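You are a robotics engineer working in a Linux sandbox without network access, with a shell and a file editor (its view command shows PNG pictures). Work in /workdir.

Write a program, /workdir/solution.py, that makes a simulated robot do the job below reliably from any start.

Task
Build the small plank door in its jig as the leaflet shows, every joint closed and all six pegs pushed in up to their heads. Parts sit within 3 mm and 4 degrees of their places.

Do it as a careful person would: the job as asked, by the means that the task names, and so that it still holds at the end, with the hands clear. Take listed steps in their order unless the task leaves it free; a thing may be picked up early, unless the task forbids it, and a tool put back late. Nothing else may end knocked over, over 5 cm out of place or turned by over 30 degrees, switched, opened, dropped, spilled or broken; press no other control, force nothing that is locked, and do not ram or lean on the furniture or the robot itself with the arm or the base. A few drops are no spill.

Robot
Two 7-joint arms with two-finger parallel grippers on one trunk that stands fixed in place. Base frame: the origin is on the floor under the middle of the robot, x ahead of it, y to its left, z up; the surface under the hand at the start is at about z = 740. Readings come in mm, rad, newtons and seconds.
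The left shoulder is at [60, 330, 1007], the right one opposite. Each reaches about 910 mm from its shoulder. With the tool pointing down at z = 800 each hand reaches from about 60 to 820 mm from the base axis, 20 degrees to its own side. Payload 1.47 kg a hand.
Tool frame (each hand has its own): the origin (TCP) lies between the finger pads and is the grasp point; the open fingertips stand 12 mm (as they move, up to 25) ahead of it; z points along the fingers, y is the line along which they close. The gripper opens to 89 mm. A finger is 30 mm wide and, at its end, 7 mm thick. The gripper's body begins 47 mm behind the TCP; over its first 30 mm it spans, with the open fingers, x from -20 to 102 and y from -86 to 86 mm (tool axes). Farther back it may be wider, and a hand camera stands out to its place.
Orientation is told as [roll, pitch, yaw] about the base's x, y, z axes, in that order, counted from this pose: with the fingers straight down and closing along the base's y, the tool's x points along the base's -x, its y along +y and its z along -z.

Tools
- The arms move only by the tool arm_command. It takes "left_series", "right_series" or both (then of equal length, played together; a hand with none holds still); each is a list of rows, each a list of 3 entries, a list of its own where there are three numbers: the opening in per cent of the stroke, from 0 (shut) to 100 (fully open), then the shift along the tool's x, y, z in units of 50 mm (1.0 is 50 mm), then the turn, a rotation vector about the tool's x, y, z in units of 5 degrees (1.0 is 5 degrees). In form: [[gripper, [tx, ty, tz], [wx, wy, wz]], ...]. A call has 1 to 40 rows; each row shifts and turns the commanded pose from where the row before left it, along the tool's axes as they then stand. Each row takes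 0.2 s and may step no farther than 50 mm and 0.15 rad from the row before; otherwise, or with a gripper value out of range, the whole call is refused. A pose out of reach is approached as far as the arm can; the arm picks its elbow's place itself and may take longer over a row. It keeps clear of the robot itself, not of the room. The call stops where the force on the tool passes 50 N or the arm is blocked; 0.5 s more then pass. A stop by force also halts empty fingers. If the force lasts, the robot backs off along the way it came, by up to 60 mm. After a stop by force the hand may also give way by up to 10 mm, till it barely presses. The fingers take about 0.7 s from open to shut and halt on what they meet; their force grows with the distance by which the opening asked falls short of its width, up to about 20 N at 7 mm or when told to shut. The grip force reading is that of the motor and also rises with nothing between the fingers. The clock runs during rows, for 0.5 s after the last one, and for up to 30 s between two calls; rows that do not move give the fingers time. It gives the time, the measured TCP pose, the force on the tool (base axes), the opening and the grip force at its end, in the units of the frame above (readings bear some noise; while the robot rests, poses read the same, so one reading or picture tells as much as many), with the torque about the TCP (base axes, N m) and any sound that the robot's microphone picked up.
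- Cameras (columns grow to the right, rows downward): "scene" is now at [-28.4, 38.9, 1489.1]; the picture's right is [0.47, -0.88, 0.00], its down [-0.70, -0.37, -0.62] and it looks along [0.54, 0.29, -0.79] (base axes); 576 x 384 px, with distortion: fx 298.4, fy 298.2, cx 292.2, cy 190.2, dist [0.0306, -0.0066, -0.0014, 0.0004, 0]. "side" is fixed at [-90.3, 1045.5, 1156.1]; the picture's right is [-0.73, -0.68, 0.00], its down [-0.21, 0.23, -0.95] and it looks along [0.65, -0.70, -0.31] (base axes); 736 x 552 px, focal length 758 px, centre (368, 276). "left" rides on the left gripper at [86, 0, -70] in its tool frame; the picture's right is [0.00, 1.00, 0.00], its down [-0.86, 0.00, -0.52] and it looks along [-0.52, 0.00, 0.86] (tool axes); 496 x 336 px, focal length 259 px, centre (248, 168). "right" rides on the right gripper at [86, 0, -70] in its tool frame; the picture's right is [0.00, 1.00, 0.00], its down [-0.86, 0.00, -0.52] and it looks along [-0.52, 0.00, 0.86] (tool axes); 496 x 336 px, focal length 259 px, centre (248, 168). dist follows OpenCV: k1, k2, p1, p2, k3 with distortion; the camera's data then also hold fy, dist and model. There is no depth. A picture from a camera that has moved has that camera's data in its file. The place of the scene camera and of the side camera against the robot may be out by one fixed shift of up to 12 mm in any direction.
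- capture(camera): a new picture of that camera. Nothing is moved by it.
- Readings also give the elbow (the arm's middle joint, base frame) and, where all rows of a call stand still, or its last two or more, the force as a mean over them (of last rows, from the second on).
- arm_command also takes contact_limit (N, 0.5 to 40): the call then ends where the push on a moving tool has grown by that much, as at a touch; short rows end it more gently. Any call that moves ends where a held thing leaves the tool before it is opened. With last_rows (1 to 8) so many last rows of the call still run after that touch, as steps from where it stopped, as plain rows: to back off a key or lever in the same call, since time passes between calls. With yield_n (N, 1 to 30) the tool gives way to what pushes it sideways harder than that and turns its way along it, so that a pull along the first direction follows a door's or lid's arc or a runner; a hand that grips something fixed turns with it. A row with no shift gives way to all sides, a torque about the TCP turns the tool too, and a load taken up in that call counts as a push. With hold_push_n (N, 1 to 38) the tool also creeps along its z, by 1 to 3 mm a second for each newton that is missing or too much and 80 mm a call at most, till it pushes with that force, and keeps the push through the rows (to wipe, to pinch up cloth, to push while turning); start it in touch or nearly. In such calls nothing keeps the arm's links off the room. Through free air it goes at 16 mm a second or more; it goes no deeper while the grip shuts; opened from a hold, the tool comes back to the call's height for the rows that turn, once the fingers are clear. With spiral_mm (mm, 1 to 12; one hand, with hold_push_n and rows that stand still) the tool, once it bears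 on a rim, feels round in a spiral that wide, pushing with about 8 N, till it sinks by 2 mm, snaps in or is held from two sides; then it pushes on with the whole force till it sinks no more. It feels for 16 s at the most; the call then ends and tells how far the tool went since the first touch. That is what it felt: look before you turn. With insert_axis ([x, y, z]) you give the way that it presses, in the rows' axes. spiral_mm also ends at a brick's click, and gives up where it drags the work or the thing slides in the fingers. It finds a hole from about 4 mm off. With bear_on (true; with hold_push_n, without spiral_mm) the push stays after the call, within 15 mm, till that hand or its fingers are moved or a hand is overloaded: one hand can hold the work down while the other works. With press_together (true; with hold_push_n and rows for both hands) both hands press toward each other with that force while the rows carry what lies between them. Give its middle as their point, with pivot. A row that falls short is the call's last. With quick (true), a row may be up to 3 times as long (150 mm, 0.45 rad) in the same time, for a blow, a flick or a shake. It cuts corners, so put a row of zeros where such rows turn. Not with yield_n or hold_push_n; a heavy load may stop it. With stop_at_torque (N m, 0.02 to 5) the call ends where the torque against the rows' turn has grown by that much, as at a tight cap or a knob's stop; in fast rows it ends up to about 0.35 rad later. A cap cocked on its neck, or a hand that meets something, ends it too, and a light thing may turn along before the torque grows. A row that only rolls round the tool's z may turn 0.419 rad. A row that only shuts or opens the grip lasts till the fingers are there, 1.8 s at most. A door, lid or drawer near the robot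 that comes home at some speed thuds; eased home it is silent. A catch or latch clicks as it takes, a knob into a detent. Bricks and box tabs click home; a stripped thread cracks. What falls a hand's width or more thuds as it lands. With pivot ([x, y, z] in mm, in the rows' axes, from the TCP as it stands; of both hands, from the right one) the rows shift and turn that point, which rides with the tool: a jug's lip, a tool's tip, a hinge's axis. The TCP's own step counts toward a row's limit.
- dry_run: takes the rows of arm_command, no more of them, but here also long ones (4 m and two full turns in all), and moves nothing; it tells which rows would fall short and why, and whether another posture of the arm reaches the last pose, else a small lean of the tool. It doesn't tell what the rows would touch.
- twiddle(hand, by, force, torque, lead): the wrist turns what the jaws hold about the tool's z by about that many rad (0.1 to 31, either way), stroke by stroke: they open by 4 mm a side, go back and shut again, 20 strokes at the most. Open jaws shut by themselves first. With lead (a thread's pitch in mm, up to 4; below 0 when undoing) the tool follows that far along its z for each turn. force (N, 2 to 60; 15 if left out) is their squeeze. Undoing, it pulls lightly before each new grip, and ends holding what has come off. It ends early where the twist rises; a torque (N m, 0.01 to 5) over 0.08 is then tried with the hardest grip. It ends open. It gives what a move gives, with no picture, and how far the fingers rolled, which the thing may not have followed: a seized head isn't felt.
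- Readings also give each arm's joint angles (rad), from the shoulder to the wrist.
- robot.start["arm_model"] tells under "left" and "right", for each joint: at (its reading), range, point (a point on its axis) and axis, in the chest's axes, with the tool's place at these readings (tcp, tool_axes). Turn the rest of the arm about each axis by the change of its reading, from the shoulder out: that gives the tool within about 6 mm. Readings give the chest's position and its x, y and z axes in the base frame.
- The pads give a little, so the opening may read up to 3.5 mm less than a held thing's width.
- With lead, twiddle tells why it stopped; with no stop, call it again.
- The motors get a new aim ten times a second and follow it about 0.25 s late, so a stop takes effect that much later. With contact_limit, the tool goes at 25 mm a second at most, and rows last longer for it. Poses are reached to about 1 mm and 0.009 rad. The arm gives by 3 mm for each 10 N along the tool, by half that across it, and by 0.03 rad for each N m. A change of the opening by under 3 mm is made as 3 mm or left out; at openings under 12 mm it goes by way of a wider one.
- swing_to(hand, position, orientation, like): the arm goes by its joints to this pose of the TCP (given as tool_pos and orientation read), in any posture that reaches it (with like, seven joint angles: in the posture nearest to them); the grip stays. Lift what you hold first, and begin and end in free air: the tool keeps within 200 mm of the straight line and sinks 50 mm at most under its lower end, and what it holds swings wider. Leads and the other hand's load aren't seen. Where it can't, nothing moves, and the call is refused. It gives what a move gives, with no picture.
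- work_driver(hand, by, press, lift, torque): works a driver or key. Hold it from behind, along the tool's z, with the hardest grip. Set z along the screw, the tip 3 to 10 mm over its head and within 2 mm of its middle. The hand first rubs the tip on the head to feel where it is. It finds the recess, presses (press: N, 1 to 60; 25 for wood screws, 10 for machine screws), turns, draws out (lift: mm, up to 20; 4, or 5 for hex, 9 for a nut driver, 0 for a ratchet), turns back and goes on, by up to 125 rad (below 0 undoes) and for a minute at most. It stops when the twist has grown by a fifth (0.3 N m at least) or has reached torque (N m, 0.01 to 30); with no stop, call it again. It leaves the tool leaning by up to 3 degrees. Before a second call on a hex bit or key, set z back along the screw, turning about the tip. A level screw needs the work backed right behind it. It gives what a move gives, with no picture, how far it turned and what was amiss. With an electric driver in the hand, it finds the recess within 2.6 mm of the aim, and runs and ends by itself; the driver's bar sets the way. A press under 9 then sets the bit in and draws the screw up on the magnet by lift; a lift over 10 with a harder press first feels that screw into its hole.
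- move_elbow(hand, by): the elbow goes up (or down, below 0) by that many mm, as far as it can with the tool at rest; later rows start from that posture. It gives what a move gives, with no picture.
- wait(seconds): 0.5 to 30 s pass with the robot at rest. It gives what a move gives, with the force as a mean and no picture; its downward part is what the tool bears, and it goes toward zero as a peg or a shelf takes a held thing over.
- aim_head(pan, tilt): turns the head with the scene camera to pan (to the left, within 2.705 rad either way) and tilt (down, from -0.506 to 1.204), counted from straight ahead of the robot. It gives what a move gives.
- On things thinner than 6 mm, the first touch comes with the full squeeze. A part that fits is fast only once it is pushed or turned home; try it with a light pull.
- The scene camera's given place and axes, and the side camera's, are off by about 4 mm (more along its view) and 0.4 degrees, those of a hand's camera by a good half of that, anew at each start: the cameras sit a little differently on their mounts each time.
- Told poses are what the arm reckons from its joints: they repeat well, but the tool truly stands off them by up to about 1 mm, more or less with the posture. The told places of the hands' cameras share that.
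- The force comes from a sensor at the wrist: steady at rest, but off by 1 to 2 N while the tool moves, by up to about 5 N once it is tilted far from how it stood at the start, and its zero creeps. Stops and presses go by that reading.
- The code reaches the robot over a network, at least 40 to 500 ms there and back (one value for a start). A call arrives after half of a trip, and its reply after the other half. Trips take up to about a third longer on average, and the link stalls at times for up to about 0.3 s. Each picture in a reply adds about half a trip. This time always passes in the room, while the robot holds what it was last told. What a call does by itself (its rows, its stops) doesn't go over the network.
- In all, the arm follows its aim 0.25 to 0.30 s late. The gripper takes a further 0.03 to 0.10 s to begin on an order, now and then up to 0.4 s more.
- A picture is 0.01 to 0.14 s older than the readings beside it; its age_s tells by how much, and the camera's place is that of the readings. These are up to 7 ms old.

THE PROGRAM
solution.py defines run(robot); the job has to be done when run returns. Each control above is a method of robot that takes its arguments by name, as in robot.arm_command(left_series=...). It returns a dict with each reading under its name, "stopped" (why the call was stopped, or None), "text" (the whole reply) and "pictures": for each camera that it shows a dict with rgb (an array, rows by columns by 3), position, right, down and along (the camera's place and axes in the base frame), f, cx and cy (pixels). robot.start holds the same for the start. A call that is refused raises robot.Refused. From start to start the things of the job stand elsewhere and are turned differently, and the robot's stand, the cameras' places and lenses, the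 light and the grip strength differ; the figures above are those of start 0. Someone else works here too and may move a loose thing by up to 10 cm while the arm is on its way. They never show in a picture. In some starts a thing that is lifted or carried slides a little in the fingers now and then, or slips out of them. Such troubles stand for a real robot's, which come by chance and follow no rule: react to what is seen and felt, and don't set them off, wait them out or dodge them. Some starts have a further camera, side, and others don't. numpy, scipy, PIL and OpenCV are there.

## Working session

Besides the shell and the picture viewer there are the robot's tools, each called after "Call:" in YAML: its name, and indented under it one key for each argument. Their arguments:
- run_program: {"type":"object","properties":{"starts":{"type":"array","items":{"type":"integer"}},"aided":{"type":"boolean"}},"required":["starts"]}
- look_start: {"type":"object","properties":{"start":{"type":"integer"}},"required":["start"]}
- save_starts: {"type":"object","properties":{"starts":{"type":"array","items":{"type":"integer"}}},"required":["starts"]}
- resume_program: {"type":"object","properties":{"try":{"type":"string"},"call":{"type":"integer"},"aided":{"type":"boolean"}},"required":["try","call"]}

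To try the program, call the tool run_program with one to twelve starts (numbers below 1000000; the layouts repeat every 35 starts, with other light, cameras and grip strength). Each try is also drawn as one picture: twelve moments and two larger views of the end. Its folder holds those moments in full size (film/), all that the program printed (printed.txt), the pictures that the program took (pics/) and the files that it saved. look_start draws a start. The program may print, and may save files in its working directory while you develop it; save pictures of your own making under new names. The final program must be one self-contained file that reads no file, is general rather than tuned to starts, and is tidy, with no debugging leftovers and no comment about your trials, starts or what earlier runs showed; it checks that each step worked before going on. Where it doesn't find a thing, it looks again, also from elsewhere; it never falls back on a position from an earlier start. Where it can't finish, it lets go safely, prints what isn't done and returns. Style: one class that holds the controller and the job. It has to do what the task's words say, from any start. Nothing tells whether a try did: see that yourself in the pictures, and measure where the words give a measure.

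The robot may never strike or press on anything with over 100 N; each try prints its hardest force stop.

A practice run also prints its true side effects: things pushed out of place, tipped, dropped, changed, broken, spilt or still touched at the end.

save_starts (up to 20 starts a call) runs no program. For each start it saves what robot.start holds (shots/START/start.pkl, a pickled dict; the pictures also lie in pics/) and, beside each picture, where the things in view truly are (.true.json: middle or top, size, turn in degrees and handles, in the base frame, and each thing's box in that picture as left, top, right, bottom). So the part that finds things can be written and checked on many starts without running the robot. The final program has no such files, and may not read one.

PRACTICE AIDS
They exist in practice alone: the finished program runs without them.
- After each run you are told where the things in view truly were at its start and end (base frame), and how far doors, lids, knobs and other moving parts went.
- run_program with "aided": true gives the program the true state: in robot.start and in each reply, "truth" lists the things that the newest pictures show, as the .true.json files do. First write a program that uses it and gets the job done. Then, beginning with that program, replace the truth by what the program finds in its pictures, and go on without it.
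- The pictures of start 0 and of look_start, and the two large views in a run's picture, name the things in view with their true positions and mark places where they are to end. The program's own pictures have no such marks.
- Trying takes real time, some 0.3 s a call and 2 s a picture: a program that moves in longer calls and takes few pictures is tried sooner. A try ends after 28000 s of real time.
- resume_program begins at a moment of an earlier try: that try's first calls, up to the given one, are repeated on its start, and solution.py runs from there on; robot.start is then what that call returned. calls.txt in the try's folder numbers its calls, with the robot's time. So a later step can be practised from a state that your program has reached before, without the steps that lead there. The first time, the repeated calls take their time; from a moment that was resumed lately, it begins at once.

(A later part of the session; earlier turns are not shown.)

```bash
cd /workdir; sed -n 1,420p dev/p4.py
```

```text
# ---------------------------------------------------------------- the job

TABLE = 740.0
WALL = 370.0                        # how far the hand may go past the jig
CORNER = (-235, -410, -20)           # the near right corner of the work area, from the jig
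REACH = 640.0                       # from shoulder to wrist
FAR = 760.0                         # beyond this no hand can pinch along x without leaning
OVERSHOOT = 22.0                    # pushes aim this far past their goal, as the door leans back in the jig
PATIENCE = 12                       # attempts without progress before giving up
FRAME = ["stile", "stile", "middle rail", "end rail", "end rail"]
FINE = np.array((0.7, 0.7, 0.7, 0.008, 0.008, 0.008))       # the doubt about a pose that was seen well
IN_HOLE = np.array((4, 1.5, 1, 0.4, 0.004, 0.004))          # and about a peg in a hole
PROBES = np.array([(0, 0), (2, 0), (-2, 0), (0, 2.5), (0, -2.5), (2.5, 3), (-2.5, -3), (-2.5, 3), (2.5, -3),
                   (4.5, 0), (-4.5, 0), (0, 6), (0, -6)])


def pick_pose(part):
    """The part's pose once the fingers have squared it: a peg turns freely, a far board tips forward in its slot."""
    if part.solid.name == "board" and part.pose[0, 3] > FAR and abs(part.pose[0, 0]) > 0.99:
        foot = shift(part.pose[:3, 3] - 25 * Z)
        return foot @ turn(-0.07 * Y) @ inverse(foot) @ part.pose
    return upright(part.pose) if part.solid.name == "peg" else part.pose


def top_face(pose):
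    """The normal of the face that is turned up."""
    axis = pose[:3, np.abs(pose[2, :3]).argmax()]
    return axis * np.sign(axis[2])


def resting(solid, base, spin):
    """The pose of the solid, turned so, lying on the base."""
    return base @ shift(-Z * apply(spin, solid.cloud)[:, 2].min()) @ spin


def make_place(pose, flips, gates=(), kind=None, anchors=(), axis=-Z, slide=0, give=0, force=4, price=0):
    """Where a part can go: it enters along the axis and has to find an opening at each gate's distance.

    The part may slide the last of its way by itself, and the place may give way under the push.
    """
    return Record(pose=pose, flips=flips, gates=gates, depth=max(gates, default=0), kind=kind, anchors=anchors,
                  axis=axis, slide=slide, give=give, force=force, price=price, part=None, flip=None)


class DoorBuilder:
    """Moves the arms, keeps track of the things on the bench and puts the door together.

    A step that doesn't work raises RuntimeError; the hand is then emptied and the step begun anew.
    """

    def __init__(self, robot):
        self.robot, self.solids, self.random = robot, make_solids(), np.random.default_rng(0)
        self.hands = [Record(name=name, arm=make_arm(robot.start, name), mount=MOUNT, opening=OPEN)
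                      for name in ("left", "right")]
        self.hand, self.held, self.grip, self.errand = self.hands[1], None, None, None
        self.things, self.lost, self.steps, self.table, self.jig = [], [], [], TABLE, None
        self.read(robot.start)
        for hand in self.hands:
            hand.aim = hand.pose

    # ------------------------------------------------------------ moving

    def read(self, reply):
        for hand in self.hands:
            hand.pose = shift(reply[hand.name + "_tool_pos"])
            hand.pose[:3, :3] = Rotation.from_euler("xyz", reply[hand.name + "_orientation"]).as_matrix()
            hand.pose = hand.pose @ DOWN
            hand.angles, hand.width = np.array(reply[hand.name + "_joint angles"]), reply[hand.name + "_grip_width"]
            FORCE(hand, reply)
        if self.held:
            self.held.pose = self.hand.pose @ self.grip
            if self.hand.width < 3:
                part, self.held, self.hand.aim = self.held, None, self.hand.pose
                self.forget(part)
                raise RuntimeError(f"the {part.solid.name} slipped out")

    def follow(self, path, **options):
        """Sends the hand along the poses; tells whether nothing stopped it."""
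        hand = self.hand
        for first in range(0, len(path), 38):
            poses = [hand.aim, *path[first:first + 38]] + path[-1:] * (first + 38 >= len(path))
            reply = self.robot.arm_command(**{hand.name + "_series": make_rows(poses, hand.opening)}, **options)
            self.read(reply)
            miss = offset(hand.pose, poses[-1])
            LOG("   move", poses[-1][:3, 3], "miss", miss * (1, 1, 1, 57, 57, 57), "F", hand.force, hand.torque, hand.width, options or "", (reply["stopped"] or "")[:60], hand.angles)
            hand.aim = hand.pose
            if "leant" in reply["text"]:
                raise RuntimeError("the arm touched something")
            if reply["stopped"] or norm(miss[:3]) > 6 or norm(miss[3:]) > 0.06:
                return False
            lag = FINE * (1 if options or len(path) < 4 else 3)     # a greater miss means that the robot aims elsewhere
            hand.aim = nudge(hand.pose, np.clip(miss, -lag, lag))
        return True

    def in_reach(self, path):
        """Asks the robot whether the arm can follow the poses from where it stands."""
        poses = [self.hand.aim, *path[::-(len(path) // 40 + 1)][::-1]]
        reply = self.robot.dry_run(**{self.hand.name + "_series": make_rows(poses, self.hand.opening)})
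        if "short" in reply["text"]: LOG("  DRY", len(poses), reply["text"][20:], path[-1][:3, 3], self.hand.angles)
        return "short" not in reply["text"]

    def feel(self, goal, force, step=4.5):
        """Goes slowly toward the goal till it meets that force; tells whether it got there."""
        return self.follow(between(self.hand.aim, goal, step=step), contact_limit=force)

    def open_to(self, width):
        self.hand.opening = width
        self.follow([self.hand.aim] * 2)

    def load(self):
        return self.held and (self.held.solid, self.grip)

    def obstacles(self, ignored=None, spot=None, radius=260):
        """Points on everything but the held and the ignored thing; given a spot, those over and around it."""
        cloud = np.vstack([np.zeros((1, 3))] + [apply(t.pose, t.solid.cloud) for t in self.things
                                                if t is not ignored and t is not self.held])
        if spot is not None:
            height = cloud[:, 2] - spot[2]
            cloud = cloud[(norm((cloud - spot)[:, :2], axis=1) < radius + height) & (height > -130)]
        return cloud

    def clearance(self, pose, width, cloud, load=None, most=30):
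        """Room between the hand, with its load of solid and grip, and the table, the wall or the points."""
        floor, wall = (self.table, self.jig.pose[0, 3] + WALL) if self.jig else (self.table + 265, np.inf)
        room = min(-hand_extent(pose, width, -Z) - floor, wall - hand_extent(pose, width, X),
                   hand_room(pose, width, cloud, most))
        if load:
            solid, grip = load
            room = min(room, -depth_in(solid, apply(inverse(pose @ grip), cloud)).max(),
                       apply(pose @ grip, solid.cloud)[:, 2].min() - floor)
        return room

    def lifted(self, pose, rise):
        """The pose raised, and drawn toward the shoulder as far as the arm's reach demands."""
        pose = shift(Z * rise) @ pose
        inward = unit((self.hand.arm.points[0] - pose[:3, 3]) * (X + Y))
        for _ in range(int(rise) // 20):
            pose = shift(inward * 10 * (stretch(self.hand.arm, pose) > REACH - 25)) @ pose
        return pose

    def route(self, start, goal, width, cloud, load=None, long_way=False):
        """The lowest path from start to goal that passes over everything."""
        for rise in (0, 40, 80, 130, 190, 260):
            corners = [self.lifted(pose, max(start[2, 3], goal[2, 3]) + rise - pose[2, 3]) for pose in (start, goal)]
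            across = between(*corners, long_way)
            if all(self.clearance(pose, width, cloud, load) > 22 for pose in across):
                up, down = between(start, corners[0]), between(corners[1], goal)
                if all(self.clearance(pose, width, cloud, load) > 5 for pose in up[1:] + down):
                    return up + up[-1:] + across + across[-1:] + down
        return None

    def rehearse(self, angles, path, cloud):
        """For rows of joint angles: the ease with which the arm follows the path, below 0 where it can't."""
        arm, tree = self.hand.arm, cKDTree(np.r_[cloud[:1], cloud[cloud[:, 2] > self.table + 20]][::2])
        ease, alive = np.ones(len(angles)), np.arange(len(angles))
        posts = [(0, 0), arm.points[0, :2] * (1, -1)]       # the trunk and the other shoulder
        for pose in path:
            state = arm_follow(arm, angles, pose, 3)
            elbow, wrist = state.points[:, 3], state.points[:, 5]
            housing = wrist + 40 * state.jacobian[:, 5, 3:]
            forearm = np.array([housing, *np.linspace(wrist, elbow, 5, endpoint=False)])
            ease[alive] = np.min([
                ease[alive], (2 - state.miss) / 1.5, (2.95 - state.angles[:, 3]) / 0.3,
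                (np.minimum(state.angles - arm.limits[0], arm.limits[1] - state.angles).min(1) - 0.06) / 0.35,
                (np.linalg.svd(state.jacobian, compute_uv=False)[:, -1] - 0.022) / 0.12,
                (norm(forearm[:, :, None, :2] - posts, axis=3).min((0, 2)) - 175) / 40,
                (norm(elbow[:, :2], axis=1) - 225) / 40, (elbow[:, 2] - self.table - 150) / 80,
                (tree.query(forearm, distance_upper_bound=100)[0].min(0) - 68) / 25,
                (np.minimum(wrist[:, 2] - 98, housing[:, 2] - 68) - self.table) / 25], axis=0)
            angles, alive = state.angles[ease[alive] > 0], alive[ease[alive] > 0]
            if not len(alive):
                break
        return ease

    def hub(self, pose):
        """A pose high in free air on the way to this one, where the arm can change its posture."""
        shoulder = self.hand.arm.points[0] * (X + Y)
        outward = unit(pose[:3, 3] * (X + Y) - shoulder + 60 * X)
        height = self.table + 390 + (0.6 * self.held.solid.high.max() if self.held else 0)
        return placed(pose, shoulder + 400 * outward + 200 * pose[:3, 2] * (X + Y) + Z * height)

    def postures(self, goal, onward, width, cloud, load=None):
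        """The way from the goal's hub, and the ease and joint angles there for following it and going on."""
        hub, arm = self.hub(goal), self.hand.arm
        way = self.route(hub, goal, width, cloud, load)
        if way is None:
            return None, []
        ahead = -heading(hub[:3, 3] - arm.points[0])
        seeds = [(ahead + 0.9 * swivel, 0.2 + 0.4 * abs(swivel), -swivel, 1.8, twist, 1.0, roll)
                 for swivel in np.linspace(-1.6, 1.6, 9) for twist in (-1.6, 0, 1.6) for roll in (-1.6, 1.6)]
        angles = wrap(arm_follow(arm, np.array(seeds), hub, 20).angles)
        ease = self.rehearse(angles, [hub, *way, *onward], cloud)
        order = np.argsort(0.03 * norm(angles - self.hand.angles, axis=1) - ease)
        return way, [(ease[i], angles[i]) for i in order if ease[i] > 0]

    def ways(self, goal, onward, width):
        """Paths to the goal that also suit the path onward; before it offers the later ones, the arm swings."""
        hand, cloud, load, awkward = self.hand, self.obstacles(), self.load(), []
        for long_way in (False, True):
            if path := self.route(hand.aim, goal, max(width, hand.width), cloud, load, long_way):
                ease = self.rehearse(hand.angles[None], [*path, *onward], cloud)[0]
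                if ease > (0 if load else 0.7 if onward else 0.3):
                    yield path
                elif ease > 0:
                    awkward.append((ease, path))
        way, postures = self.postures(goal, onward, width, cloud, load)
        yield from (path for ease, path in awkward if all(ease > other - 0.1 for other, _ in postures))
        yield from (way for _, angles in postures[:9:3] if self.swing(self.hub(goal), angles))

    def travel(self, goal, onward=(), width=None):
        """Goes to the goal, with empty fingers at that opening; tells whether there is a way."""
        hand = self.hand
        width = hand.width if self.held or width is None else width
        for way in self.ways(goal, onward, width):
            if self.in_reach([*way, *onward]):
                hand.opening = hand.opening if self.held else width
                if not self.follow(way):
                    raise RuntimeError("the arm didn't get to its goal")
                return True
        return False

    def swing(self, pose, angles, splits=2):
        """Changes the arm's posture high above the bench, in smaller steps if need be."""
        hand, cloud = self.hand, self.obstacles()
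        unwound = np.clip(hand.angles[6], -2, 2) - hand.angles[6]
        hub = self.hub(hand.aim) @ turn(hand.arm.axes[6] @ hand.arm.tool[:3, :3] * unwound)
        for _ in range(3):
            if norm((hub - hand.aim)[:3, 3]) > 40:
                way = between(hand.aim, hub)
                if any(self.clearance(p, hand.width, cloud, self.load()) < 22 for p in way):
                    way = self.route(hand.aim, hub, hand.width, cloud, self.load())
                self.follow(way or between(hand.aim, shift(0, 0, 50) @ hand.aim))
        if hand.pose[2, 3] < hub[2, 3] - 70:
            raise RuntimeError("the arm didn't get up into free air")
        try:
            orientation = Rotation.from_matrix((pose @ DOWN)[:3, :3]).as_euler("xyz")
            self.read(self.robot.swing_to(hand=hand.name, position=list(pose[:3, 3]),
                                          orientation=list(orientation), like=list(angles)))
        except self.robot.Refused:
            LOG("   REFUSED", hand.angles, angles, str(__import__("sys").exc_info()[1]).replace("[", "(").replace("]", ")").join("''"))
            middle = (hand.angles + angles)[None] / 2
            stop = self.hub(placed(arm_frames(hand.arm, middle)[0][0], (hub[:3, 3] + pose[:3, 3]) / 2))
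            middle = arm_follow(hand.arm, middle, stop, 10).angles[0]
            return splits > 0 and self.swing(stop, middle, splits - 1) and self.swing(pose, angles, splits - 1)
        LOG("   swing", angles, hand.angles)
        hand.aim = pose if norm(offset(hand.pose, pose)) < 3 else hand.pose
        return np.abs(hand.angles - angles).max() < 0.5 and norm(offset(hand.pose, pose) * (1, 1, 1, 300, 300, 300)) < 9

    def rise(self):
        """Lifts the hand till it is clear of everything, even if it opens."""
        hand, cloud = self.hand, self.obstacles()
        width = hand.width if self.held else OPEN
        for height in range(0, 300, 15):
            goal = shift(Z * height) @ hand.aim
            if min(self.clearance(goal, w, cloud, self.load()) for w in np.linspace(hand.width, width, 3)) > 12:
                break
        if height:
            self.feel(goal, 15)

    def park(self):
        """Takes the hand up and out to its own side."""
        side = np.sign(self.hand.arm.points[0, 1])
        if not self.travel(tool_pose([280, 520 * side, self.table + 370], Z * 0.9 * side)):
            raise RuntimeError("the arm found no way to its rest")

    def switch_to(self, hand):
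        if hand is not self.hand:
            self.park()
            self.hand = hand

    # ------------------------------------------------------------ looking

    def snap(self):
        hand = self.hand
        picture = self.robot.capture(camera=hand.name)["pictures"][hand.name]
        KEEP(self, picture)
        return make_view(picture, hand.pose, hand.mount, hand.width)

    def look(self, target, slant, height, yaw=None):
        """Views the target from the given height, slanting from straight down as near as the arm allows."""
        hand, cloud = self.hand, self.obstacles()
        sight = unit(hand.mount[:3, :3] @ (0, -0.18, 1))
        outward = unit((target - hand.arm.points[0]) * (X + Y))
        yaw = tool_angles(hand.aim)[2] if yaw is None else yaw
        choices = product(np.arange(-0.8, 1.7, 0.1), np.linspace(-3, 3, 13), (1, 1.4))
        attempts = 12
        for extra, spin, scale in sorted(choices, key=lambda c: abs(c[0]) + 0.12 * abs(c[1]) + c[2]):
            direction = unit(np.array([*slant, -1]) + extra * outward)
            pose = tool_pose((0, 0, 0), Z * (yaw + spin))
            pose = turn(lean(pose[:3, :3] @ sight, direction)) @ pose
            pose = shift(target + scale * height * direction / direction[2] - (pose @ hand.mount)[:3, 3]) @ pose
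            if attempts and 230 < stretch(hand.arm, pose) < REACH - 30 and pose[2, 2] < -0.5 and pose[0, 3] > 190 and (
                    self.clearance(pose, OPEN, cloud) > 25):
                attempts -= 1
                if self.travel(pose, width=OPEN):
                    return [self.snap()]
        return []

    def sweep(self, rows, columns):
        """Views of a grid of spots on the bench, each from another side than its neighbours."""
        views = []
        for i, x in enumerate(rows):
            for j, y in enumerate(columns[::(-1) ** i]):
                slant = (0.1 * i + 0.22 * (-1) ** j, 0.25 * (-1) ** i)
                views += self.look(np.array([x, y, self.table]), slant, 410, (-0.9, -1.8, -3.1, -3.6)[i % 4])
        return views

    def circle(self, spot, height):
        """Views of a spot on the bench and of what lies around it, from all sides."""
        ring = [turn(Z * angle)[:2, 0] for angle in (np.arange(7) + self.random.random()) * 0.9]
        return [view for r in ring for view in self.look(np.r_[spot[:2] + 40 * r, self.table], -0.3 * r, height)]

    def discover(self, names, views, hints=()):
        """Adds things of these kinds as far as the views show them; gives the kinds still missing."""
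        lines, missing = space_lines(views, self.table - 8, self.table + 180), []
        for name in names:
            solid = self.solids[name]
            if name == "peg":
                fit = find_peg(solid, views, self.things, self.table)
            elif name == "leaflet" and self.things:
                behind = (lines - self.things[0].pose[:3, 3] > (60, -300, -99)).all((1, 2))
                fit = find(solid, lines[behind], views, self.things, self.table)
            else:
                fit = find(solid, lines, views, self.things, self.table)
            score, pose = max(fit, best_fit(solid, hints, views, self.things, 3 * FINE), key=lambda f: f[0])
            LOG("  find", name, "%.2f %.2f" % (fit[0], score), None if pose is None else pose[:3, 3])
            if score > (0.25 if solid.fixed else 0.5):
                self.add(name, pose @ FLIPS[3] if solid.fixed and pose[0, 0] < 0 else pose)
            else:
                missing.append(name)
        return missing

    def add(self, name, pose):
        self.things.append(Record(solid=self.solids[name], pose=pose, place=None, tries=0, evidence=0))

    def all_of(self, name):
        return [t for t in self.things if t.solid.name == name]

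    def loose(self):
        return [t for t in self.things if not t.solid.fixed and not t.place]

    def survey(self):
        """Finds the fixtures and the parts, and fits the camera's seat to them."""
        hand, views, fixtures = self.hand, [], ["jig", "stand", "peg block", "peg block"]
        for x, y in ((0, 0), (-70, -90)):
            views += self.sweep(x + np.arange(370, 900, 160), y + np.arange(-60, 800, 210))
            for names in (fixtures, [*fixtures, "full rack", "leaflet", *FRAME]):
                self.things = []
                missing = self.discover(names, views)
                hand.mount = calibrate(hand.mount, views, [t for t in self.things if t.solid.wooden])
            LOG("missing", missing, "mount", offset(MOUNT, hand.mount) * (1, 1, 1, 1e3, 1e3, 1e3))
            if set(missing) <= set(FRAME):
                break
        if set(missing) & {"jig", "peg block", "full rack"}:
            raise RuntimeError("not found: " + ", ".join(missing))
        SAVE(self, "things.pkl")
        self.unpack()
        self.lost = [Record(name=name, pose=self.jig.pose, searches=1) for name in missing]

    def unpack(self):
        """Takes the jig as the base of the door, and notes the boards in their rack and the pegs in their blocks."""
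        self.jig = self.all_of("jig")[0]
        self.jig.pose = shift(self.jig.pose[:3, 3]) @ turn(Z * heading(self.jig.pose[:, 0]))
        self.table, self.steps = self.jig.pose[2, 3], self.leaflet()
        for rack in self.all_of("full rack"):
            rack.solid = self.solids["rack"]
            for slot in BOARD_SLOTS:
                self.add("board", rack.pose @ shift(slot))
        for holder, slot in product(self.all_of("peg block"), PEG_SLOTS):
            self.add("peg", holder.pose @ shift(slot))

    def track(self, thing, views, spread, doubts=FLIPS[:1], least=20, scatter=1):
        """Brings the thing's pose up to date; tells whether it is there, if the views show enough of that place."""
        others = [t for t in self.things if t is not thing]
        seen = sum(len(visible_edges(view, thing, others)) for view in views)
        if seen < least:
            LOG("  track", thing.solid.name, "unseen", seen)
            return True
        full = seen / (seen + 10)
        fits = [best_fit(thing.solid, [thing.pose @ d], views, others, spread, (6, 4, 2.5, 1.5)) for d in doubts]
        if max(f[0] for f in fits) < 0.6 * full:
            starts = [nudge(thing.pose, step) for step in self.random.normal(size=(24, 6)) * spread * scatter]
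            score, pose = best_fit(thing.solid, starts, views, others, spread * scatter, (12, 8, 4, 2.5, 1.5), thing.pose)
            fits.append((score - 0.07, pose))
        score, pose = max(fits, key=lambda f: f[0])
        enough = full * (0.5 if len(views) > 1 else 0.35 if thing is self.held else 0.45)
        LOG("  track" if score > enough else "  FAILTRACK", thing.solid.name, seen, np.array([f[0] for f in fits]), pose[:3, 3], offset(thing.pose, pose) * (1, 1, 1, 57, 57, 57))
        if score > enough:
            thing.pose = pose
        return score > enough

    def confirm(self, part):
        """Makes sure that the part under the hand is still there."""
        if not self.track(part, [self.snap()], FINE * (0.5 if part.solid.name == "peg" else 1)):
            raise RuntimeError(f"the {part.solid.name} isn't where it was")

    def forget(self, thing):
        self.things = [t for t in self.things if t is not thing]
        self.lost.append(Record(name=thing.solid.name, pose=thing.pose, searches=0))

    def check_groove(self, part, views):
        """Turns an end rail's pose round if the evidence so far has its groove on the other side."""
        if part.solid.name == "end rail":
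            part.evidence = 0.7 * part.evidence + groove_contrast(part, views, self.things)
        if part.evidence < 0:
            LOG("  groove flipped")
            part.pose, part.evidence = part.pose @ FLIPS[1], -part.evidence
            self.track(part, views, 3 * FINE)

    def examine(self, part):
        """Looks closely at a loose part from both of its sides, and at its neighbours."""
        size, spot, length = part.solid.high.max(), part.pose[:3, 3], part.pose[:3, np.argmax(part.solid.high)]
        side = unit(np.cross(Z, length) + 0.05 * part.pose[:3, 1])[:2] * (0.85 if "rail" in part.solid.name else 0.5)
        ahead = 0.45 * length[:2] * (part.solid.name == "peg")
        views = [view for s in SIDES for view in self.look(spot, ahead + s * side, 130 + 0.7 * size)]
        for thing in self.loose():
            if norm(apply(thing.pose, thing.solid.cloud) - spot, axis=1).min() < 20 + 1.2 * size:
                stored = depth_among(self.all_of("peg block"), thing.pose[None, :3, 3]) > 0
                spread = IN_HOLE if stored else spread_of(thing.solid)
                if not self.track(thing, views, spread, thing.solid.doubts, 20 if thing is part else 180):
```

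```bash
cd /workdir; sed -n 420,720p dev/p4.py
```

```text
                if not self.track(thing, views, spread, thing.solid.doubts, 20 if thing is part else 180):
                    self.forget(thing)
        if not any(t is part for t in self.things):
            raise RuntimeError(f"the {part.solid.name} isn't where it was")
        self.check_groove(part, views)

    def search(self, places):
        """Looks for what is lost, near where it was and all over the bench; again if the places wait for it."""
        waiting = {place.kind for place in places} - {t.solid.name for t in self.loose()}
        for entry in list(self.lost):
            hints = [entry.pose] + [self.goal(p) @ flip for p in places if p.kind == entry.name for flip in p.flips]
            for _ in range(2 if entry.name in waiting | {"stile"} else 2 - entry.searches):
                x, y = self.jig.pose[:2, 3] + self.random.uniform(-30, 30, 2)
                if entry.searches % 2:
                    views = self.sweep(x + np.arange(-200, 200, 130), y + np.arange(-340, 600, 180))
                else:
                    views = self.circle(entry.pose[:3, 3], 280 + 0.5 * self.solids[entry.name].high.max())
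                entry.searches += 1
                if not self.discover([entry.name], views, hints):
                    self.lost = [other for other in self.lost if other is not entry]
                    break

    # ------------------------------------------------------------ planning

    def leaflet(self):
        """The places in the door, step by step."""
        def place(kind, origin, flips, gates, anchors=(), axis=-Z, force=12, **more):
            return make_place(self.jig.pose @ shift(origin), [FLIPS[f] for f in flips], gates, kind, anchors,
                              self.jig.pose[:3, :3] @ axis, force=force, **more)

        lower = place("stile", (0, 0, 50), (0, 3), (24,))
        rails = [place("end rail" if y else "middle rail", (0, y, 130), flips, (39,), [(lower, (0, y, 20))])
                 for y, flips in zip(JOINTS, ((0, 2), (0, 1, 2, 3), (1, 3)))]
        boards = [[place("board", (0, 85 * s, z), (0, 1, 2, 3), (262 - z, 223 - z),
                         [(rails[1], (0, 20 * s, 60)), (rails[1 + s], (0, -15 * s, 60))], slide=min(195 - z, 80))
                   for s in SIDES] for z in (96, 162)]
        upper = place("stile", (0, 0, 210), (1, 2), (39,), [(rail, (0, 0, 99)) for rail in rails])
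        pegs = [place("peg", (-3, y, z + up), (0,), (30,), [(stile, (-11, y, up))], X, **more)
                for stile, z, up, more in ((lower, 50, -3, dict(slide=12)), (upper, 210, 3, dict(force=8, give=15, price=5)))
                for y in JOINTS]
        return [[lower], rails, *boards, [upper], pegs]

    def goal(self, place):
        """The place's pose, corrected by where the parts that make it up really stand."""
        anchors = [(other, point) for other, point in place.anchors if other.part]
        if not anchors:
            return place.pose
        wanted = np.array([apply(other.pose, point) for other, point in anchors])
        errors = np.array([apply(other.part.pose @ other.flip, point) for other, point in anchors]) - wanted
        arms = wanted - wanted.mean(0)
        twist = np.cross(arms, errors)[:, 2].sum() / (np.square(arms).sum() + 1)
        return shift(errors.mean(0)) @ place.pose @ turn(Z * twist)

    def misfit(self, part, place):
        """How far the part's corners stand beside the place and short of it, and which way round it is."""
        corners, goal, fits = block(*zip(part.solid.low, part.solid.high)), self.goal(place), []
        for flip in place.flips:
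            errors = apply(goal @ flip, corners) - apply(pick_pose(part), corners)
            fits.append((norm(np.cross(errors, place.axis), axis=1).max(), (errors @ place.axis).max(), flip))
        return min(fits, key=lambda fit: fit[0])

    def options(self, part, places):
        """Every hold on the part that is in reach both where it lies and at one of the places, best first."""
        arm, pose, families, rows = self.hand.arm, pick_pose(part), [], [np.empty((0, 3))]
        ends = [(place, flip, self.goal(place) @ flip) for place in places for flip in place.flips]
        for grip in part.solid.grips:
            holds = np.tile(grip.tool, (len(grip.origins), 1, 1))
            holds[:, :3, 3] = grip.origins
            picks = pose @ holds
            if not len(picks) or picks[0, 2, 2] > -0.2:
                continue
            heights = picks[:, 2, 3] - picks[0, 2, 3] - hand_extent(picks[0], grip.width, -Z) - self.table
            usable, takes = (heights > 1.5) & (stretch(arm, picks) < REACH), {}
            for place, flip, goal in ends:
                homes = goal @ holds
                if homes[0, 2, 2] > 0.05 or homes[0, :3, 2] @ place.axis < -0.05:
                    continue
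                cameras, length = homes @ MOUNT, np.abs(place.axis @ goal[:3, :3]) @ part.solid.high
                sights = unit(goal[:3, 3] + place.axis * length - cameras[:, :3, 3])
                blindness = np.maximum(0.85 - sights @ cameras[0, :3, 2], 0) + abs(np.arccos(sights @ place.axis) - 0.5)
                watched = bool(place.anchors) and place.kind != "board"
                costs = (grip.faults + picks[0, 2, 2] + homes[0, 2, 2] + place.price + 2 * blindness * watched
                         + self.random.uniform(0, max(part.tries - 1, 0)))
                entries = shift(-place.axis * (place.depth + 6)) @ homes
                index = np.flatnonzero(usable & (np.maximum(stretch(arm, homes), stretch(arm, entries)) < REACH))
                rows.append(np.c_[costs[index], np.full(len(index), len(families)), index])
                families.append(Record(place=place, flip=flip, goal=goal, holds=holds, takes=takes, width=grip.width, tries=0))
        rows = np.vstack(rows)
        for cost, f, i in rows[rows[:, 0].argsort()]:
            family = families[int(f)]
            hold = family.holds[int(i)]
            take = family.takes.setdefault(i, Record(pose=pose @ hold, hold=hold, width=family.width, room=None))
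            if family.tries < 1 and take.room != 0:
                yield Record(part=part, take=take, place=family.place, flip=family.flip, home=family.goal @ hold,
                             cost=cost, family=family, short=None, ease=None)

    def check_take(self, take, solid, cloud):
        """Finds the opening for this hold, and the room that the hand has on its way down to it."""
        take.room, take.back = 0, unit(Z - take.pose[2, 1] * take.pose[:3, 1])
        if hand_room(take.hold, take.width + 5, solid.cloud, 3) > 2:
            own = apply(take.pose @ inverse(take.hold), solid.cloud)
            for gap in (7, 3.5):
                room = self.clearance(take.pose, take.width + 2 * gap, cloud, most=gap)
                if room > max(take.room + 0.5, 0.8) and all(
                        hand_room(shift(up * take.back) @ take.pose, take.width + 2 * gap, points, 1) > 0.8
                        for up in (12, 26, 42, 60) for points in (own, cloud)):
                    take.room, take.opening = room, take.width + 2 * gap
                if take.room > 3:
                    break

    def check_home(self, plan, cloud):
        """Finds how far short of the place the hand has to let go; gives the room it has till there."""
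        place = plan.place

        def room(level):
            return min(self.clearance(shift(-level * place.axis) @ plan.home, width, cloud, most=5)
                       for width in (plan.take.width, plan.take.opening))

        levels, enough = np.arange(0, place.slide + 1, 4), 4 if place.kind == "board" else 1
        plan.short = levels[bisect_left(levels[:-1], enough, key=room)]
        if room(plan.short) < enough:
            return 0
        return min(room(level) for level in np.arange(plan.short, place.depth + 30, 25))

    def approach(self, home, place):
        """Where the hand stops on its way to a place."""
        entry = shift(-place.axis * (place.depth + 6)) @ home
        return self.lifted(entry, 24) if place.axis[2] < -0.5 else shift(-24 * place.axis) @ entry

    def check_path(self, plan):
        """Finds the whole path of a plan; gives the ease with which the arm can follow it."""
        take, place, cloud, best = plan.take, plan.place, self.obstacles(plan.part), 0
        plan.above, plan.steps = shift(60 * take.back) @ take.pose, self.way_out(plan.part)
        plan.out = [shift(step) @ take.pose for step in plan.steps]
        before, load = self.approach(plan.home, place), (plan.part.solid, inverse(take.hold))
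        for long_way in (False, True):
            if best < 0.5 and (carry := self.route(plan.out[1], before, take.width, cloud, load, long_way)):
                path = [*between(plan.above, take.pose), *between(take.pose, plan.out[0]), *between(*plan.out), *carry,
                        *between(before, shift(-place.axis * plan.short) @ plan.home)]
                for ease, _ in self.postures(plan.above, path, take.opening, cloud)[1][:1]:
                    if ease * (1 - 0.3 * long_way) > best:
                        best, plan.path = ease * (1 - 0.3 * long_way), path
        return best

    def plan(self, part, places, most_effort=40):
        """The best way for the active hand to take the part to one of the places, if there is any."""
        options = self.options(part, places if self.way_out(part) else [])
        near_part = self.obstacles(part, part.pose[:3, 3], 200 + part.solid.high.max())
        near_place = {id(place): self.obstacles(part, place.pose[:3, 3], 300) for place in places}
        queue, effort = [(plan.cost, id(plan), plan) for plan in islice(options, 1)], 0
        while queue:
            plan = heappop(queue)[2]
            if plan.ease:
                return plan
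            if effort > most_effort:
                continue
            if plan.short is None:
                for fresh in islice(options, 1):
                    heappush(queue, (fresh.cost, id(fresh), fresh))
                if plan.take.room is None:
                    self.check_take(plan.take, part.solid, near_part)
                room = plan.take.room and self.check_home(plan, near_place[id(plan.place)])
                extra = room >= 1 and 3 / min(room, 4) + 3 / min(plan.take.room, 4) - 1.49 + 3 * plan.short / (plan.place.slide + 4)
                effort += 0.002
            elif plan.family.tries < 1:
                plan.ease = self.check_path(plan)
                plan.family.tries += 1 if plan.ease else 0.5
                extra = plan.ease and 0.01 + 2 * (1 - plan.ease) ** 3
                effort += 1
            else:
                continue
            if extra:
                plan.cost += extra
                heappush(queue, (plan.cost - 0.3 - 0.3 * bool(plan.ease), id(plan), plan))
        return None

    def way_out(self, part):
        """Shifts, one after another, that take the part clear of its neighbours; none if something lies on it."""
        others = [t for t in self.things if t is not part and t.solid.wooden]
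        skin = apply(part.pose, part.solid.inner)
        length = part.pose[:3, np.argmax(part.solid.high)]
        for first in (0 * Z, -38 * length, 38 * length):
            if (skin + first)[:, 2].min() > self.table - 5 and all(
                    (depth_among(others, skin + first + Z * up) > 0).mean() < 0.015 for up in (0, 8, 20, 40, 60)):
                return [first, first + Z * next(up for up in range(75, 999, 25)
                                                if depth_among(others, skin + first + Z * up).max() < -12)]
        return None

    def blockers(self, place):
        """The loose parts that lie in the way to a place."""
        way = np.vstack([apply(shift(-place.axis * level) @ place.pose, self.solids[place.kind].cloud)
                         for level in np.arange(0, place.depth + 40, 15)])
        return [t for t in self.loose() if depth_among([t], way).max() > -3]

    def spots(self, part, flips):
        """Free places where the part can be put down, to be taken anew; the cheapest leave it ready for the door."""
        solid, others, spots = part.solid, [t for t in self.things if t is not part], []

        if solid.name == "board":
            for rack, (x, y, _), on_end in product(self.all_of("rack"), BOARD_SLOTS, (0, 1)):
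                pose = resting(solid, rack.pose @ shift(x, y, 8), turn(X * np.pi / 2 * on_end))
                if all(norm((t.pose - pose)[:3, 3] * (1, 0.2, 0.2 + (t is part))) > 20 for t in self.loose()):
                    spots.append(make_place(pose, FLIPS, (16,), price=x / 40 + 8 * on_end - 16))
        if solid.name == "stile":
            for base, yaw, roll in product(self.all_of("stand") + self.all_of("peg block"), (0, -0.7, 0.7), (-0.3, 0.3)):
                pose = resting(solid, base.pose @ shift(Z * base.solid.high[2]) @ turn(Z * yaw), turn(Y * roll))
                if base.solid.name == "stand" or not yaw:
                    spots.append(make_place(pose, flips, price=10))
        flat = turn(Y * np.pi / 2 * (solid.name not in ("stile", "peg")))
        for price, base in self.clearings(part, flat)[:30:3]:
            spots.append(make_place(resting(solid, base, flat), flips, price=price))
            if solid.name == "stile":
                spots.append(make_place(resting(solid, base, turn(Y * 0.6)), FLIPS, price=price + 18))
        return [s for s in spots if overlap(Record(solid=solid, pose=s.pose), others) < 0.01]

    def clearings(self, part, spin):
        """Prices and frames on the bench where the part, turned so in that frame, has room; the handiest first."""
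        solid, cloud, found = part.solid, self.obstacles(part)[::4] * (X + Y) + Z * self.table, []
        for x, y, yaw in product(range(-190, 170, 50), range(-360, 560, 50), np.radians(np.arange(-90, 91, 30))):
            base = shift(apply(self.jig.pose, (x, y, 0))) @ turn(Z * yaw)
            room = -depth_in(solid, apply(inverse(base @ spin), cloud)).max()
            if room > 20 and (apply(base @ spin, solid.cloud) - self.jig.pose[:3, 3] > CORNER).all():
                length, price = (base @ spin)[:3, np.argmax(solid.high)], 40 / min(room, 60) + 2 * (x > 0 and abs(y) < 250)
                for hand, weight in ((self.hands[0], "rail" in solid.name), (self.hand, 0)):
                    out = (base[:3, 3] - hand.arm.points[0]) * (X + Y)
                    far = np.clip(norm(out) / 30 - 22, 0, 2)
                    price += abs(norm(out) - 500) / 200 + far + (weight + far) * (1 - abs(unit(out) @ length))
                found.append((price, base))
        return sorted(found, key=lambda f: f[0])

    def leads_on(self, hand, part, pose, places):
        """Whether the hand could take the part from that pose to one of the places; true if none are given."""
        before, part.pose, self.hand = (part.pose, self.hand), pose, hand
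        possible = not places or self.plan(part, places, 12)
        part.pose, self.hand = before
        return bool(possible)

    def detour(self, part, places):
        """The best plan for the active hand to put the part down where it can go on to one of the places."""
        stile = part.solid.name == "stile"
        spots = self.spots(part, places[0].flips if places and stile else FLIPS)
        for _ in range(8):
            plan = self.plan(part, spots, 20)
            if not plan or stile or self.leads_on(self.hands[0], part, plan.place.pose @ plan.flip, places):
                return plan
            plan.place.flips = [f for f in plan.place.flips if f is not plan.flip and part.solid.name == "end rail"]
        return None

    def slides(self, part):
        """Ways to slide the part to a clearing, first lengthwise and then across, as its poses at their corners."""
        flat = turn(lean(top_face(part.pose), Z)) @ placed(part.pose, np.zeros(3))
        length, cloud = flat[:3, np.argmax(part.solid.high)] * (X + Y), self.obstacles(part)
        tree, rim = cKDTree(cloud[cloud[:, 2] < part.pose[2, 3] + 20, :2]), part.solid.edges[::3, :3]

        def room(pose):
            return np.minimum(tree.query(apply(pose, rim)[:, :2], distance_upper_bound=9)[0] / 9, 1).mean()

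        def widens(a, b):
            step = offset(a, b)
            rooms = [room(nudge(a, step * share)) for share in np.linspace(0, 1, 6 + int(norm(step) / 15))]
            return (np.maximum.accumulate(rooms) - rooms).max() < 0.06

        halts = [halt for run in range(-240, 241, 40) if widens(part.pose, halt := shift(run * length) @ part.pose)]
        ways, used = [], set()
        for price, base in self.clearings(part, flat):
            end = resting(part.solid, base, flat)
            for halt in halts:
                run, across = norm((halt - part.pose)[:2, 3]), norm((end - halt)[:2, 3])
                if across < 200 and norm((end - part.pose)[:2, 3]) > 25:
                    ways.append((price + abs(heading(base[:, 0])) / 3 + (run + across) / 200, halt, end))
        for _, halt, end in sorted(ways, key=lambda way: way[0])[:1500]:
            if id(end) not in used and widens(halt, end):
                used.add(id(end))
                yield part.pose, halt, end

    def drags(self, part):
        """Plans for sliding a part with the fingertips on its top: their opening, and the corners of their path."""
        length, cloud = part.pose[:3, np.argmax(part.solid.high)], self.obstacles(part)
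        down, skin = -top_face(part.pose), apply(part.pose, part.solid.skin[:, :3])
        top, width = skin[skin @ down < (skin @ down).min() + 1].mean(0), np.clip(part.solid.high.max() - 45, 0, 50)
        square = tool_pose(top, lean(-Z, down) + Z * (heading(length) - np.pi / 2))

        def free(pose):
            return stretch(self.hand.arm, pose) < REACH - 10 and self.clearance(pose, width, cloud) > 4

        tools = [touching(square @ turn(Z * spin) @ turn(Y * tilt), width, down, top)
                 for spin in np.radians((0, 180, 90, -90, 45, -45, 135, -135))[:2 if width > 25 else 8]
                 for tilt in (0, 0.3, -0.3, 0.6, -0.6, 0.85, -0.85)]
        tools = [tool for tool in tools if free(tool) and free(shift(0, 0, 50) @ tool)][:10]
        for corners in islice(self.slides(part), 16 * bool(tools)):
            for tool in tools:
                stops = [shift(0, 0, 50) @ tool] + [pose @ inverse(part.pose) @ tool for pose in corners]
                path = [pose for a, b in zip(stops, [*stops[1:], shift(0, 0, 50) @ stops[-1]]) for pose in between(a, b)]
                if all(map(free, path)) and self.postures(stops[0], path, width, cloud)[1]:
                    yield Record(part=part, width=width, stops=stops, path=path, end=corners[-1])
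                    break

    def plan_drag(self, part, places):
        """The best plan to slide the part to where it can be taken to one of the places, or at least be taken."""
        plans = list(islice(self.drags(part), 6))
        sequels = (self.hands[0], places), (self.hand, plans and self.spots(part, FLIPS))
```

```bash
cd /workdir; sed -n 720,1000p dev/p4.py
```

```text
        sequels = (self.hands[0], places), (self.hand, plans and self.spots(part, FLIPS))
        return next((p for (hand, goals), p in product(sequels, plans) if self.leads_on(hand, part, p.end, goals)), None)

    # ------------------------------------------------------------ handling

    def take(self, plan):
        """Picks the part up as planned."""
        hand, part, take = self.hand, plan.part, plan.take
        part.tries += 1
        if not (self.travel(plan.above, plan.path, max(take.opening, 70))
                or self.travel(plan.above, plan.path[:6], take.opening)):
            raise RuntimeError("there is no way to the " + part.solid.name)
        self.confirm(part)
        self.open_to(take.opening)
        if not self.feel(pick_pose(part) @ take.hold, 8):
            raise RuntimeError("the fingers met something beside the " + part.solid.name)
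        self.confirm(part)
        miss = offset(pick_pose(part) @ take.hold, hand.pose)
        self.open_to(0)
        if not -5 < hand.width - take.width < 4:
            self.open_to(take.opening)
            raise RuntimeError(f"the fingers didn't get the {part.solid.name}")
        self.held, self.errand, self.grip = part, plan, inverse(nudge(take.hold, miss * (1, 0, 1, 0, 1, 0)))
        if not all(self.feel(goal, 25) for goal in [shift(step) @ hand.aim for step in plan.steps if step.any()]):
            raise RuntimeError(f"the {part.solid.name} didn't come free")

    def check_grip(self):
        """Looks how the held part sits in the fingers; gives the view."""
        view, across, peg = self.snap(), np.abs(self.grip[1, :3]) > 0.7, self.held.solid.name == "peg"
        spread = np.r_[np.where(across, 0.5, 1 if peg else 2), np.where(across, 0.06 if peg else 0.03, 0.008)]
        doubts = [turn(across * angle) for angle in (0, -0.1, 0.1)[:1 + 2 * peg]]
        edge_on = self.hand.width < 10
        if not edge_on and not self.track(self.held, [view], spread, doubts, 12, 3.5):
            raise RuntimeError(f"the {self.held.solid.name} isn't in the fingers as it should be")
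        self.grip = inverse(self.hand.pose) @ self.held.pose
        return view

    def deliver(self, plan):
        """Takes the held part to its place, feels it in and lets go."""
        hand, part, place, aside = self.hand, plan.part, plan.place, np.zeros(3)
        sideways = np.array([np.cross(self.jig.pose[:3, 1], place.axis), self.jig.pose[:3, 1]])

        def at(level):
            return shift(aside - place.axis * level) @ self.goal(place) @ plan.flip @ inverse(self.grip)

        def level_now():
            return (self.goal(place)[:3, 3] - part.pose[:3, 3]) @ place.axis

        self.check_grip()
        if not self.travel(self.approach(at(0), place), between(at(place.depth + 6), at(plan.short))):
            raise RuntimeError(f"there is no way to the place of the {part.solid.name}")
        self.check_grip()
        self.feel(at(place.depth + 6), 5)
        for gate, end in zip(place.gates, [*np.add(place.gates[1:], 6), plan.short + 4 - place.give / 2]):
            for probe in aside + PROBES @ sideways:
                view, aside = self.check_grip(), probe
                for other, _ in place.anchors:
                    self.track(other.part, [view], FINE, least=60)
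                self.feel(at(max(level_now() - 2, gate + 4)), 8)
                entered = self.feel(at(gate - 7), 5, 1) or level_now() < gate - 4
                if entered and part.solid.name == "stile":
                    self.check_grip()
                    entered = self.misfit(part, place)[1] < gate - 3
                LOG("  probe", gate, probe, entered, "level %.1f" % level_now())
                if entered and (self.feel(at(end), place.force, 2.5) or level_now() < max(end + 5, gate - 30)):
                    break
                self.feel(shift(-place.axis * max(gate + 6 - level_now(), 6)) @ hand.aim, 25)
            else:
                raise RuntimeError(f"the {part.solid.name} doesn't enter its place")
        self.feel(at(plan.short or -OVERSHOOT), place.force, 1)
        LOG("  home level %.1f short %d" % (level_now(), plan.short))
        if place.give:
            self.follow(between(hand.aim, at(max(level_now() + place.give, -1.5)), step=1))
        self.let_go(plan.take.opening, -place.axis * (place.depth - plan.short + 35))
        part.pose = self.goal(place) @ plan.flip

    def let_go(self, opening, retreat):
        """Opens the fingers and draws them off the part."""
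        hand, self.held = self.hand, None
        self.open_to(opening)
        if abs(unit(retreat) @ hand.aim[:3, 1]) > 0.3:
            retreat = -60 * hand.aim[:3, 2]
        self.feel(shift(retreat) @ hand.aim, 15)
        self.rise()

    def put_back(self):
        """Lays the held part down where it was taken or, with no way there, where the hand is."""
        plan, part = self.errand, self.held
        if plan.place.axis[2] > -0.5:
            self.feel(shift(-40 * plan.place.axis) @ self.hand.aim, 25)
        self.rise()
        any(self.travel(shift(Z * up) @ plan.out[1]) for up in (0, 60))
        height = -hand_extent(self.hand.aim, plan.take.opening, -Z) - self.table
        self.feel(shift(Z * (2 - height)) @ self.hand.aim, 10, 2.5)
        self.held = None
        self.open_to(plan.take.width + 5)
        self.let_go(plan.take.opening, 50 * Z)
        for other, _ in plan.place.anchors if part.tries > 1 else ():
            self.secure(other.part, other)

    def recover(self):
        """After a setback: gets the hand empty and clear."""
        for _ in range(3):
            with suppress(RuntimeError, self.robot.Refused):
                return self.put_back() if self.held else self.rise()
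        if self.held:
            self.let_go(self.errand.take.opening, 50 * Z)

    def inspect(self, part, place):
        """Looks at a part in the door and at those that it joins."""
        slant, height = (0.6, 0.8 if place.kind == "end rail" else 0.4), 170 + 0.4 * part.solid.high.max()
        views = [view for s in SIDES for view in self.look(part.pose[:3, 3], np.multiply(slant, (1, s)), height)]
        for other, _ in place.anchors:
            if not self.track(other.part, views, 2 * FINE, least=60):
                self.secure(other.part, other)
        outward, peg = -place.axis @ part.pose[:3, :3], place.kind == "peg"
        doubts = [shift(outward * level) @ roll for level in np.arange(0, place.depth, 5)
                  for roll in (ROLLS if peg else ROLLS[:1])]
        part.pose = self.goal(place) @ self.misfit(part, place)[2]
        if not self.track(part, views, 1.5 * IN_HOLE if peg else 3 * FINE, doubts):
            self.forget(part)
            raise RuntimeError(f"the {part.solid.name} isn't in its place")
        self.check_groove(part, views)
        LOG("  inspect", part.solid.name, offset(self.goal(place), part.pose @ self.misfit(part, place)[2]) * (1, 1, 1, 57, 57, 57), np.array(self.misfit(part, place)[:2]))

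    def press(self, part, place):
        """Pushes a part home with the tips of the shut fingers; gives how far short they stopped."""
        hand, goal = self.hand, self.goal(place)
        _, gap, flip = self.misfit(part, place)
        raised = np.clip((part.pose @ flip)[2, 1] * 50, -0.7, 0.7) * part.solid.high[1] * (place.kind == "stile")
        spot = apply(goal, Y * raised) - place.axis * (np.abs(place.axis @ goal[:3, :3]) @ part.solid.high)
        cloud = self.obstacles(part, spot)
        poses = [self.jig.pose @ tool_pose((0, 0, 0), np.radians(a))
                 for a in product((0, -15, 15), (0, -20, -35, -50), (-90, 90, 0, 180))]
        for pose in sorted(poses, key=lambda p: round(-p[:3, 2] @ place.axis + abs(p[:3, 1] @ place.axis), 2)):
            pose = touching(pose, 0, place.axis, spot)
            near, far = (shift(-place.axis * (gap + d)) @ pose for d in (6, 35))
            if stretch(hand.arm, pose) < REACH and self.clearance(pose, 0, cloud) > 2 and (
                    self.travel(far, between(far, pose), 0)):
                self.feel(near, 8)
                self.feel(shift(place.axis * OVERSHOOT) @ pose, place.force * (1 + gap / (gap + 3)), 1)
                short = (pose[:3, 3] - hand.pose[:3, 3]) @ place.axis
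                LOG("  pressed", short)
                self.follow(between(hand.aim, near, step=1.5) + between(near, far, step=10))
                self.rise()
                return short
        return gap

    def secure(self, part, place):
        """Checks that the part is home, pressing it if not, and only then counts it as built in."""
        part.place = place.part = None
        felt = np.inf
        for slack in (1.5, 2.2, 2.8):
            self.inspect(part, place)
            beside, gap, flip = self.misfit(part, place)
            if beside > 7:
                break
            if gap < slack + 2 * (place.kind == "board") or abs(felt) < 1.5 and gap < 5 and place.kind != "peg":
                part.place, place.part, place.flip = place, part, flip
                return
            felt = self.press(part, place)
        raise RuntimeError(f"the {part.solid.name} doesn't sit right")

    def carry(self, plan):
        LOG("PLAN", DESC(plan))
        self.take(plan)
        self.deliver(plan)

    def drag(self, plan):
        """Slides a part over the bench with two fingertips pressed on its top."""
        hand, part = self.hand, plan.part
        part.tries += 1
        LOG("PUSH", part.solid.name, part.pose[:3, 3], [s[:3, 3] for s in plan.stops], np.degrees(tool_angles(plan.stops[0])), np.degrees(tool_angles(plan.stops[-1])))
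        if not self.travel(plan.stops[0], plan.path, plan.width):
            raise RuntimeError("there is no way to the " + part.solid.name)
        self.confirm(part)
        if not self.feel(shift(0, 0, 6) @ plan.stops[1], 5):
            raise RuntimeError("the fingers met something beside the " + part.solid.name)
        self.feel(shift(0, 0, -4) @ plan.stops[1], 4, 1)
        for stop in plan.stops[2:]:
            self.follow([hand.aim] * 3 + between(hand.aim, stop, step=9), hold_push_n=4)
        part.pose = plan.end
        self.follow(between(hand.aim, shift(0, 0, 50) @ hand.aim))

    def set_aside(self, part, places=()):
        """Moves a part to a handier spot on its way to the places, by any means; tells whether there is one."""
        left, right = self.hands
        means = [(self.detour, self.carry), (self.plan_drag, self.drag)][::-1 if part.tries % 4 == 3 else 1]
        for hand in (left, right):
            self.hand = hand
            found = next(((act, plan) for planner, act in means if (plan := planner(part, places))), None)
            self.hand = left
            if found and hand is right:
                self.switch_to(right)
                if right.mount is MOUNT:
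                    views = self.circle(self.all_of("rack")[0].pose[:3, 3] - 60 * X, 300)
                    right.mount = calibrate(right.mount, views, [t for t in self.things if t.solid.wooden], False)
                    LOG("right mount", offset(MOUNT, right.mount) * (1, 1, 1, 1e3, 1e3, 1e3))
                self.examine(part)
                found = next(((act, plan) for planner, act in means if (plan := planner(part, places))), found)
            if found:
                act, plan = found
                act(plan)
                self.examine(part)
                return True
        return False

    def candidates(self, places):
        """The loose parts for these places: far rails before the door bars the way, and a stile the right way up."""
        parts = [t for t in self.loose() if t.solid.name in [place.kind for place in places]]
        if places[0].kind == "stile":
            return sorted(parts, key=lambda t: -t.pose[2, 2] * places[0].flips[0][2, 2])[:1]
        return sorted(parts, key=lambda t: (t.tries // 3, t.pose[0, 3] * (-1 if "rail" in t.solid.name else 1)))

    def advance(self, places):
        """Fills one of the places, or makes that easier by moving a part."""
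        self.search(places)
        parts, blockers = self.candidates(places), [self.blockers(place) for place in places]
        for part, place in product(parts, places):
            if place.kind == part.solid.name and max(self.misfit(part, place)[:2]) < 4 and not part.tries:
                part.tries += 1
                return self.secure(part, place)
        for part in parts:
            free = [p for p, b in zip(places, blockers) if p.kind == part.solid.name and all(t is part for t in b)]
            if free and self.way_out(part):
                self.examine(part)
                if plan := self.plan(part, free):
                    self.carry(plan)
                    return self.secure(part, plan.place)
                LOG("PLAN none", part.solid.name, part.pose[:3, 3])
                if self.set_aside(part, free):
                    return None
        stuck = sum(blockers, []) or parts
        nearness = [(depth_among(stuck, apply(t.pose, t.solid.cloud)).max(), t) for t in self.loose()]
        for depth, part in sorted(nearness, key=lambda n: 30 * n[1].tries - n[0]):
            if depth > -60:
                self.examine(part)
                if self.set_aside(part):
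                    return None
        raise RuntimeError("no part can be taken")

    def open_places(self):
        """The empty places of the first step that has any."""
        return next(filter(None, ([place for place in step if not place.part] for step in self.steps)), [])

    def proceed(self):
        """Does the next piece of work; tells whether the door is then finished and checked."""
        self.switch_to(self.hands[0])
        if not self.steps:
            self.survey()
        elif self.open_places():
            self.advance(self.open_places())
        else:
            for place in self.steps[-2] + self.steps[-1]:
                self.secure(place.part, place)
            return True
        return False

    def build(self):
        RESUME(self)
        patience, most, trouble = 2, -1, None
        while patience:
            CHECKPOINT(self)
            try:
                if self.proceed():
                    break
            except (RuntimeError, self.robot.Refused) as error:
                LOG("SETBACK", error)
                trouble = error
                self.recover()
            built = sum(bool(place.part) for step in self.steps for place in step) if self.steps else -1
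            patience, most = (PATIENCE, built) if built > most else (patience - 1, most)
        with suppress(RuntimeError, self.robot.Refused):
            self.park()
        if not patience:
            missing = [place.kind for step in self.steps for place in step if not place.part]
            print(f"Not done: {', '.join(missing) or 'the door'} ({trouble})")
```

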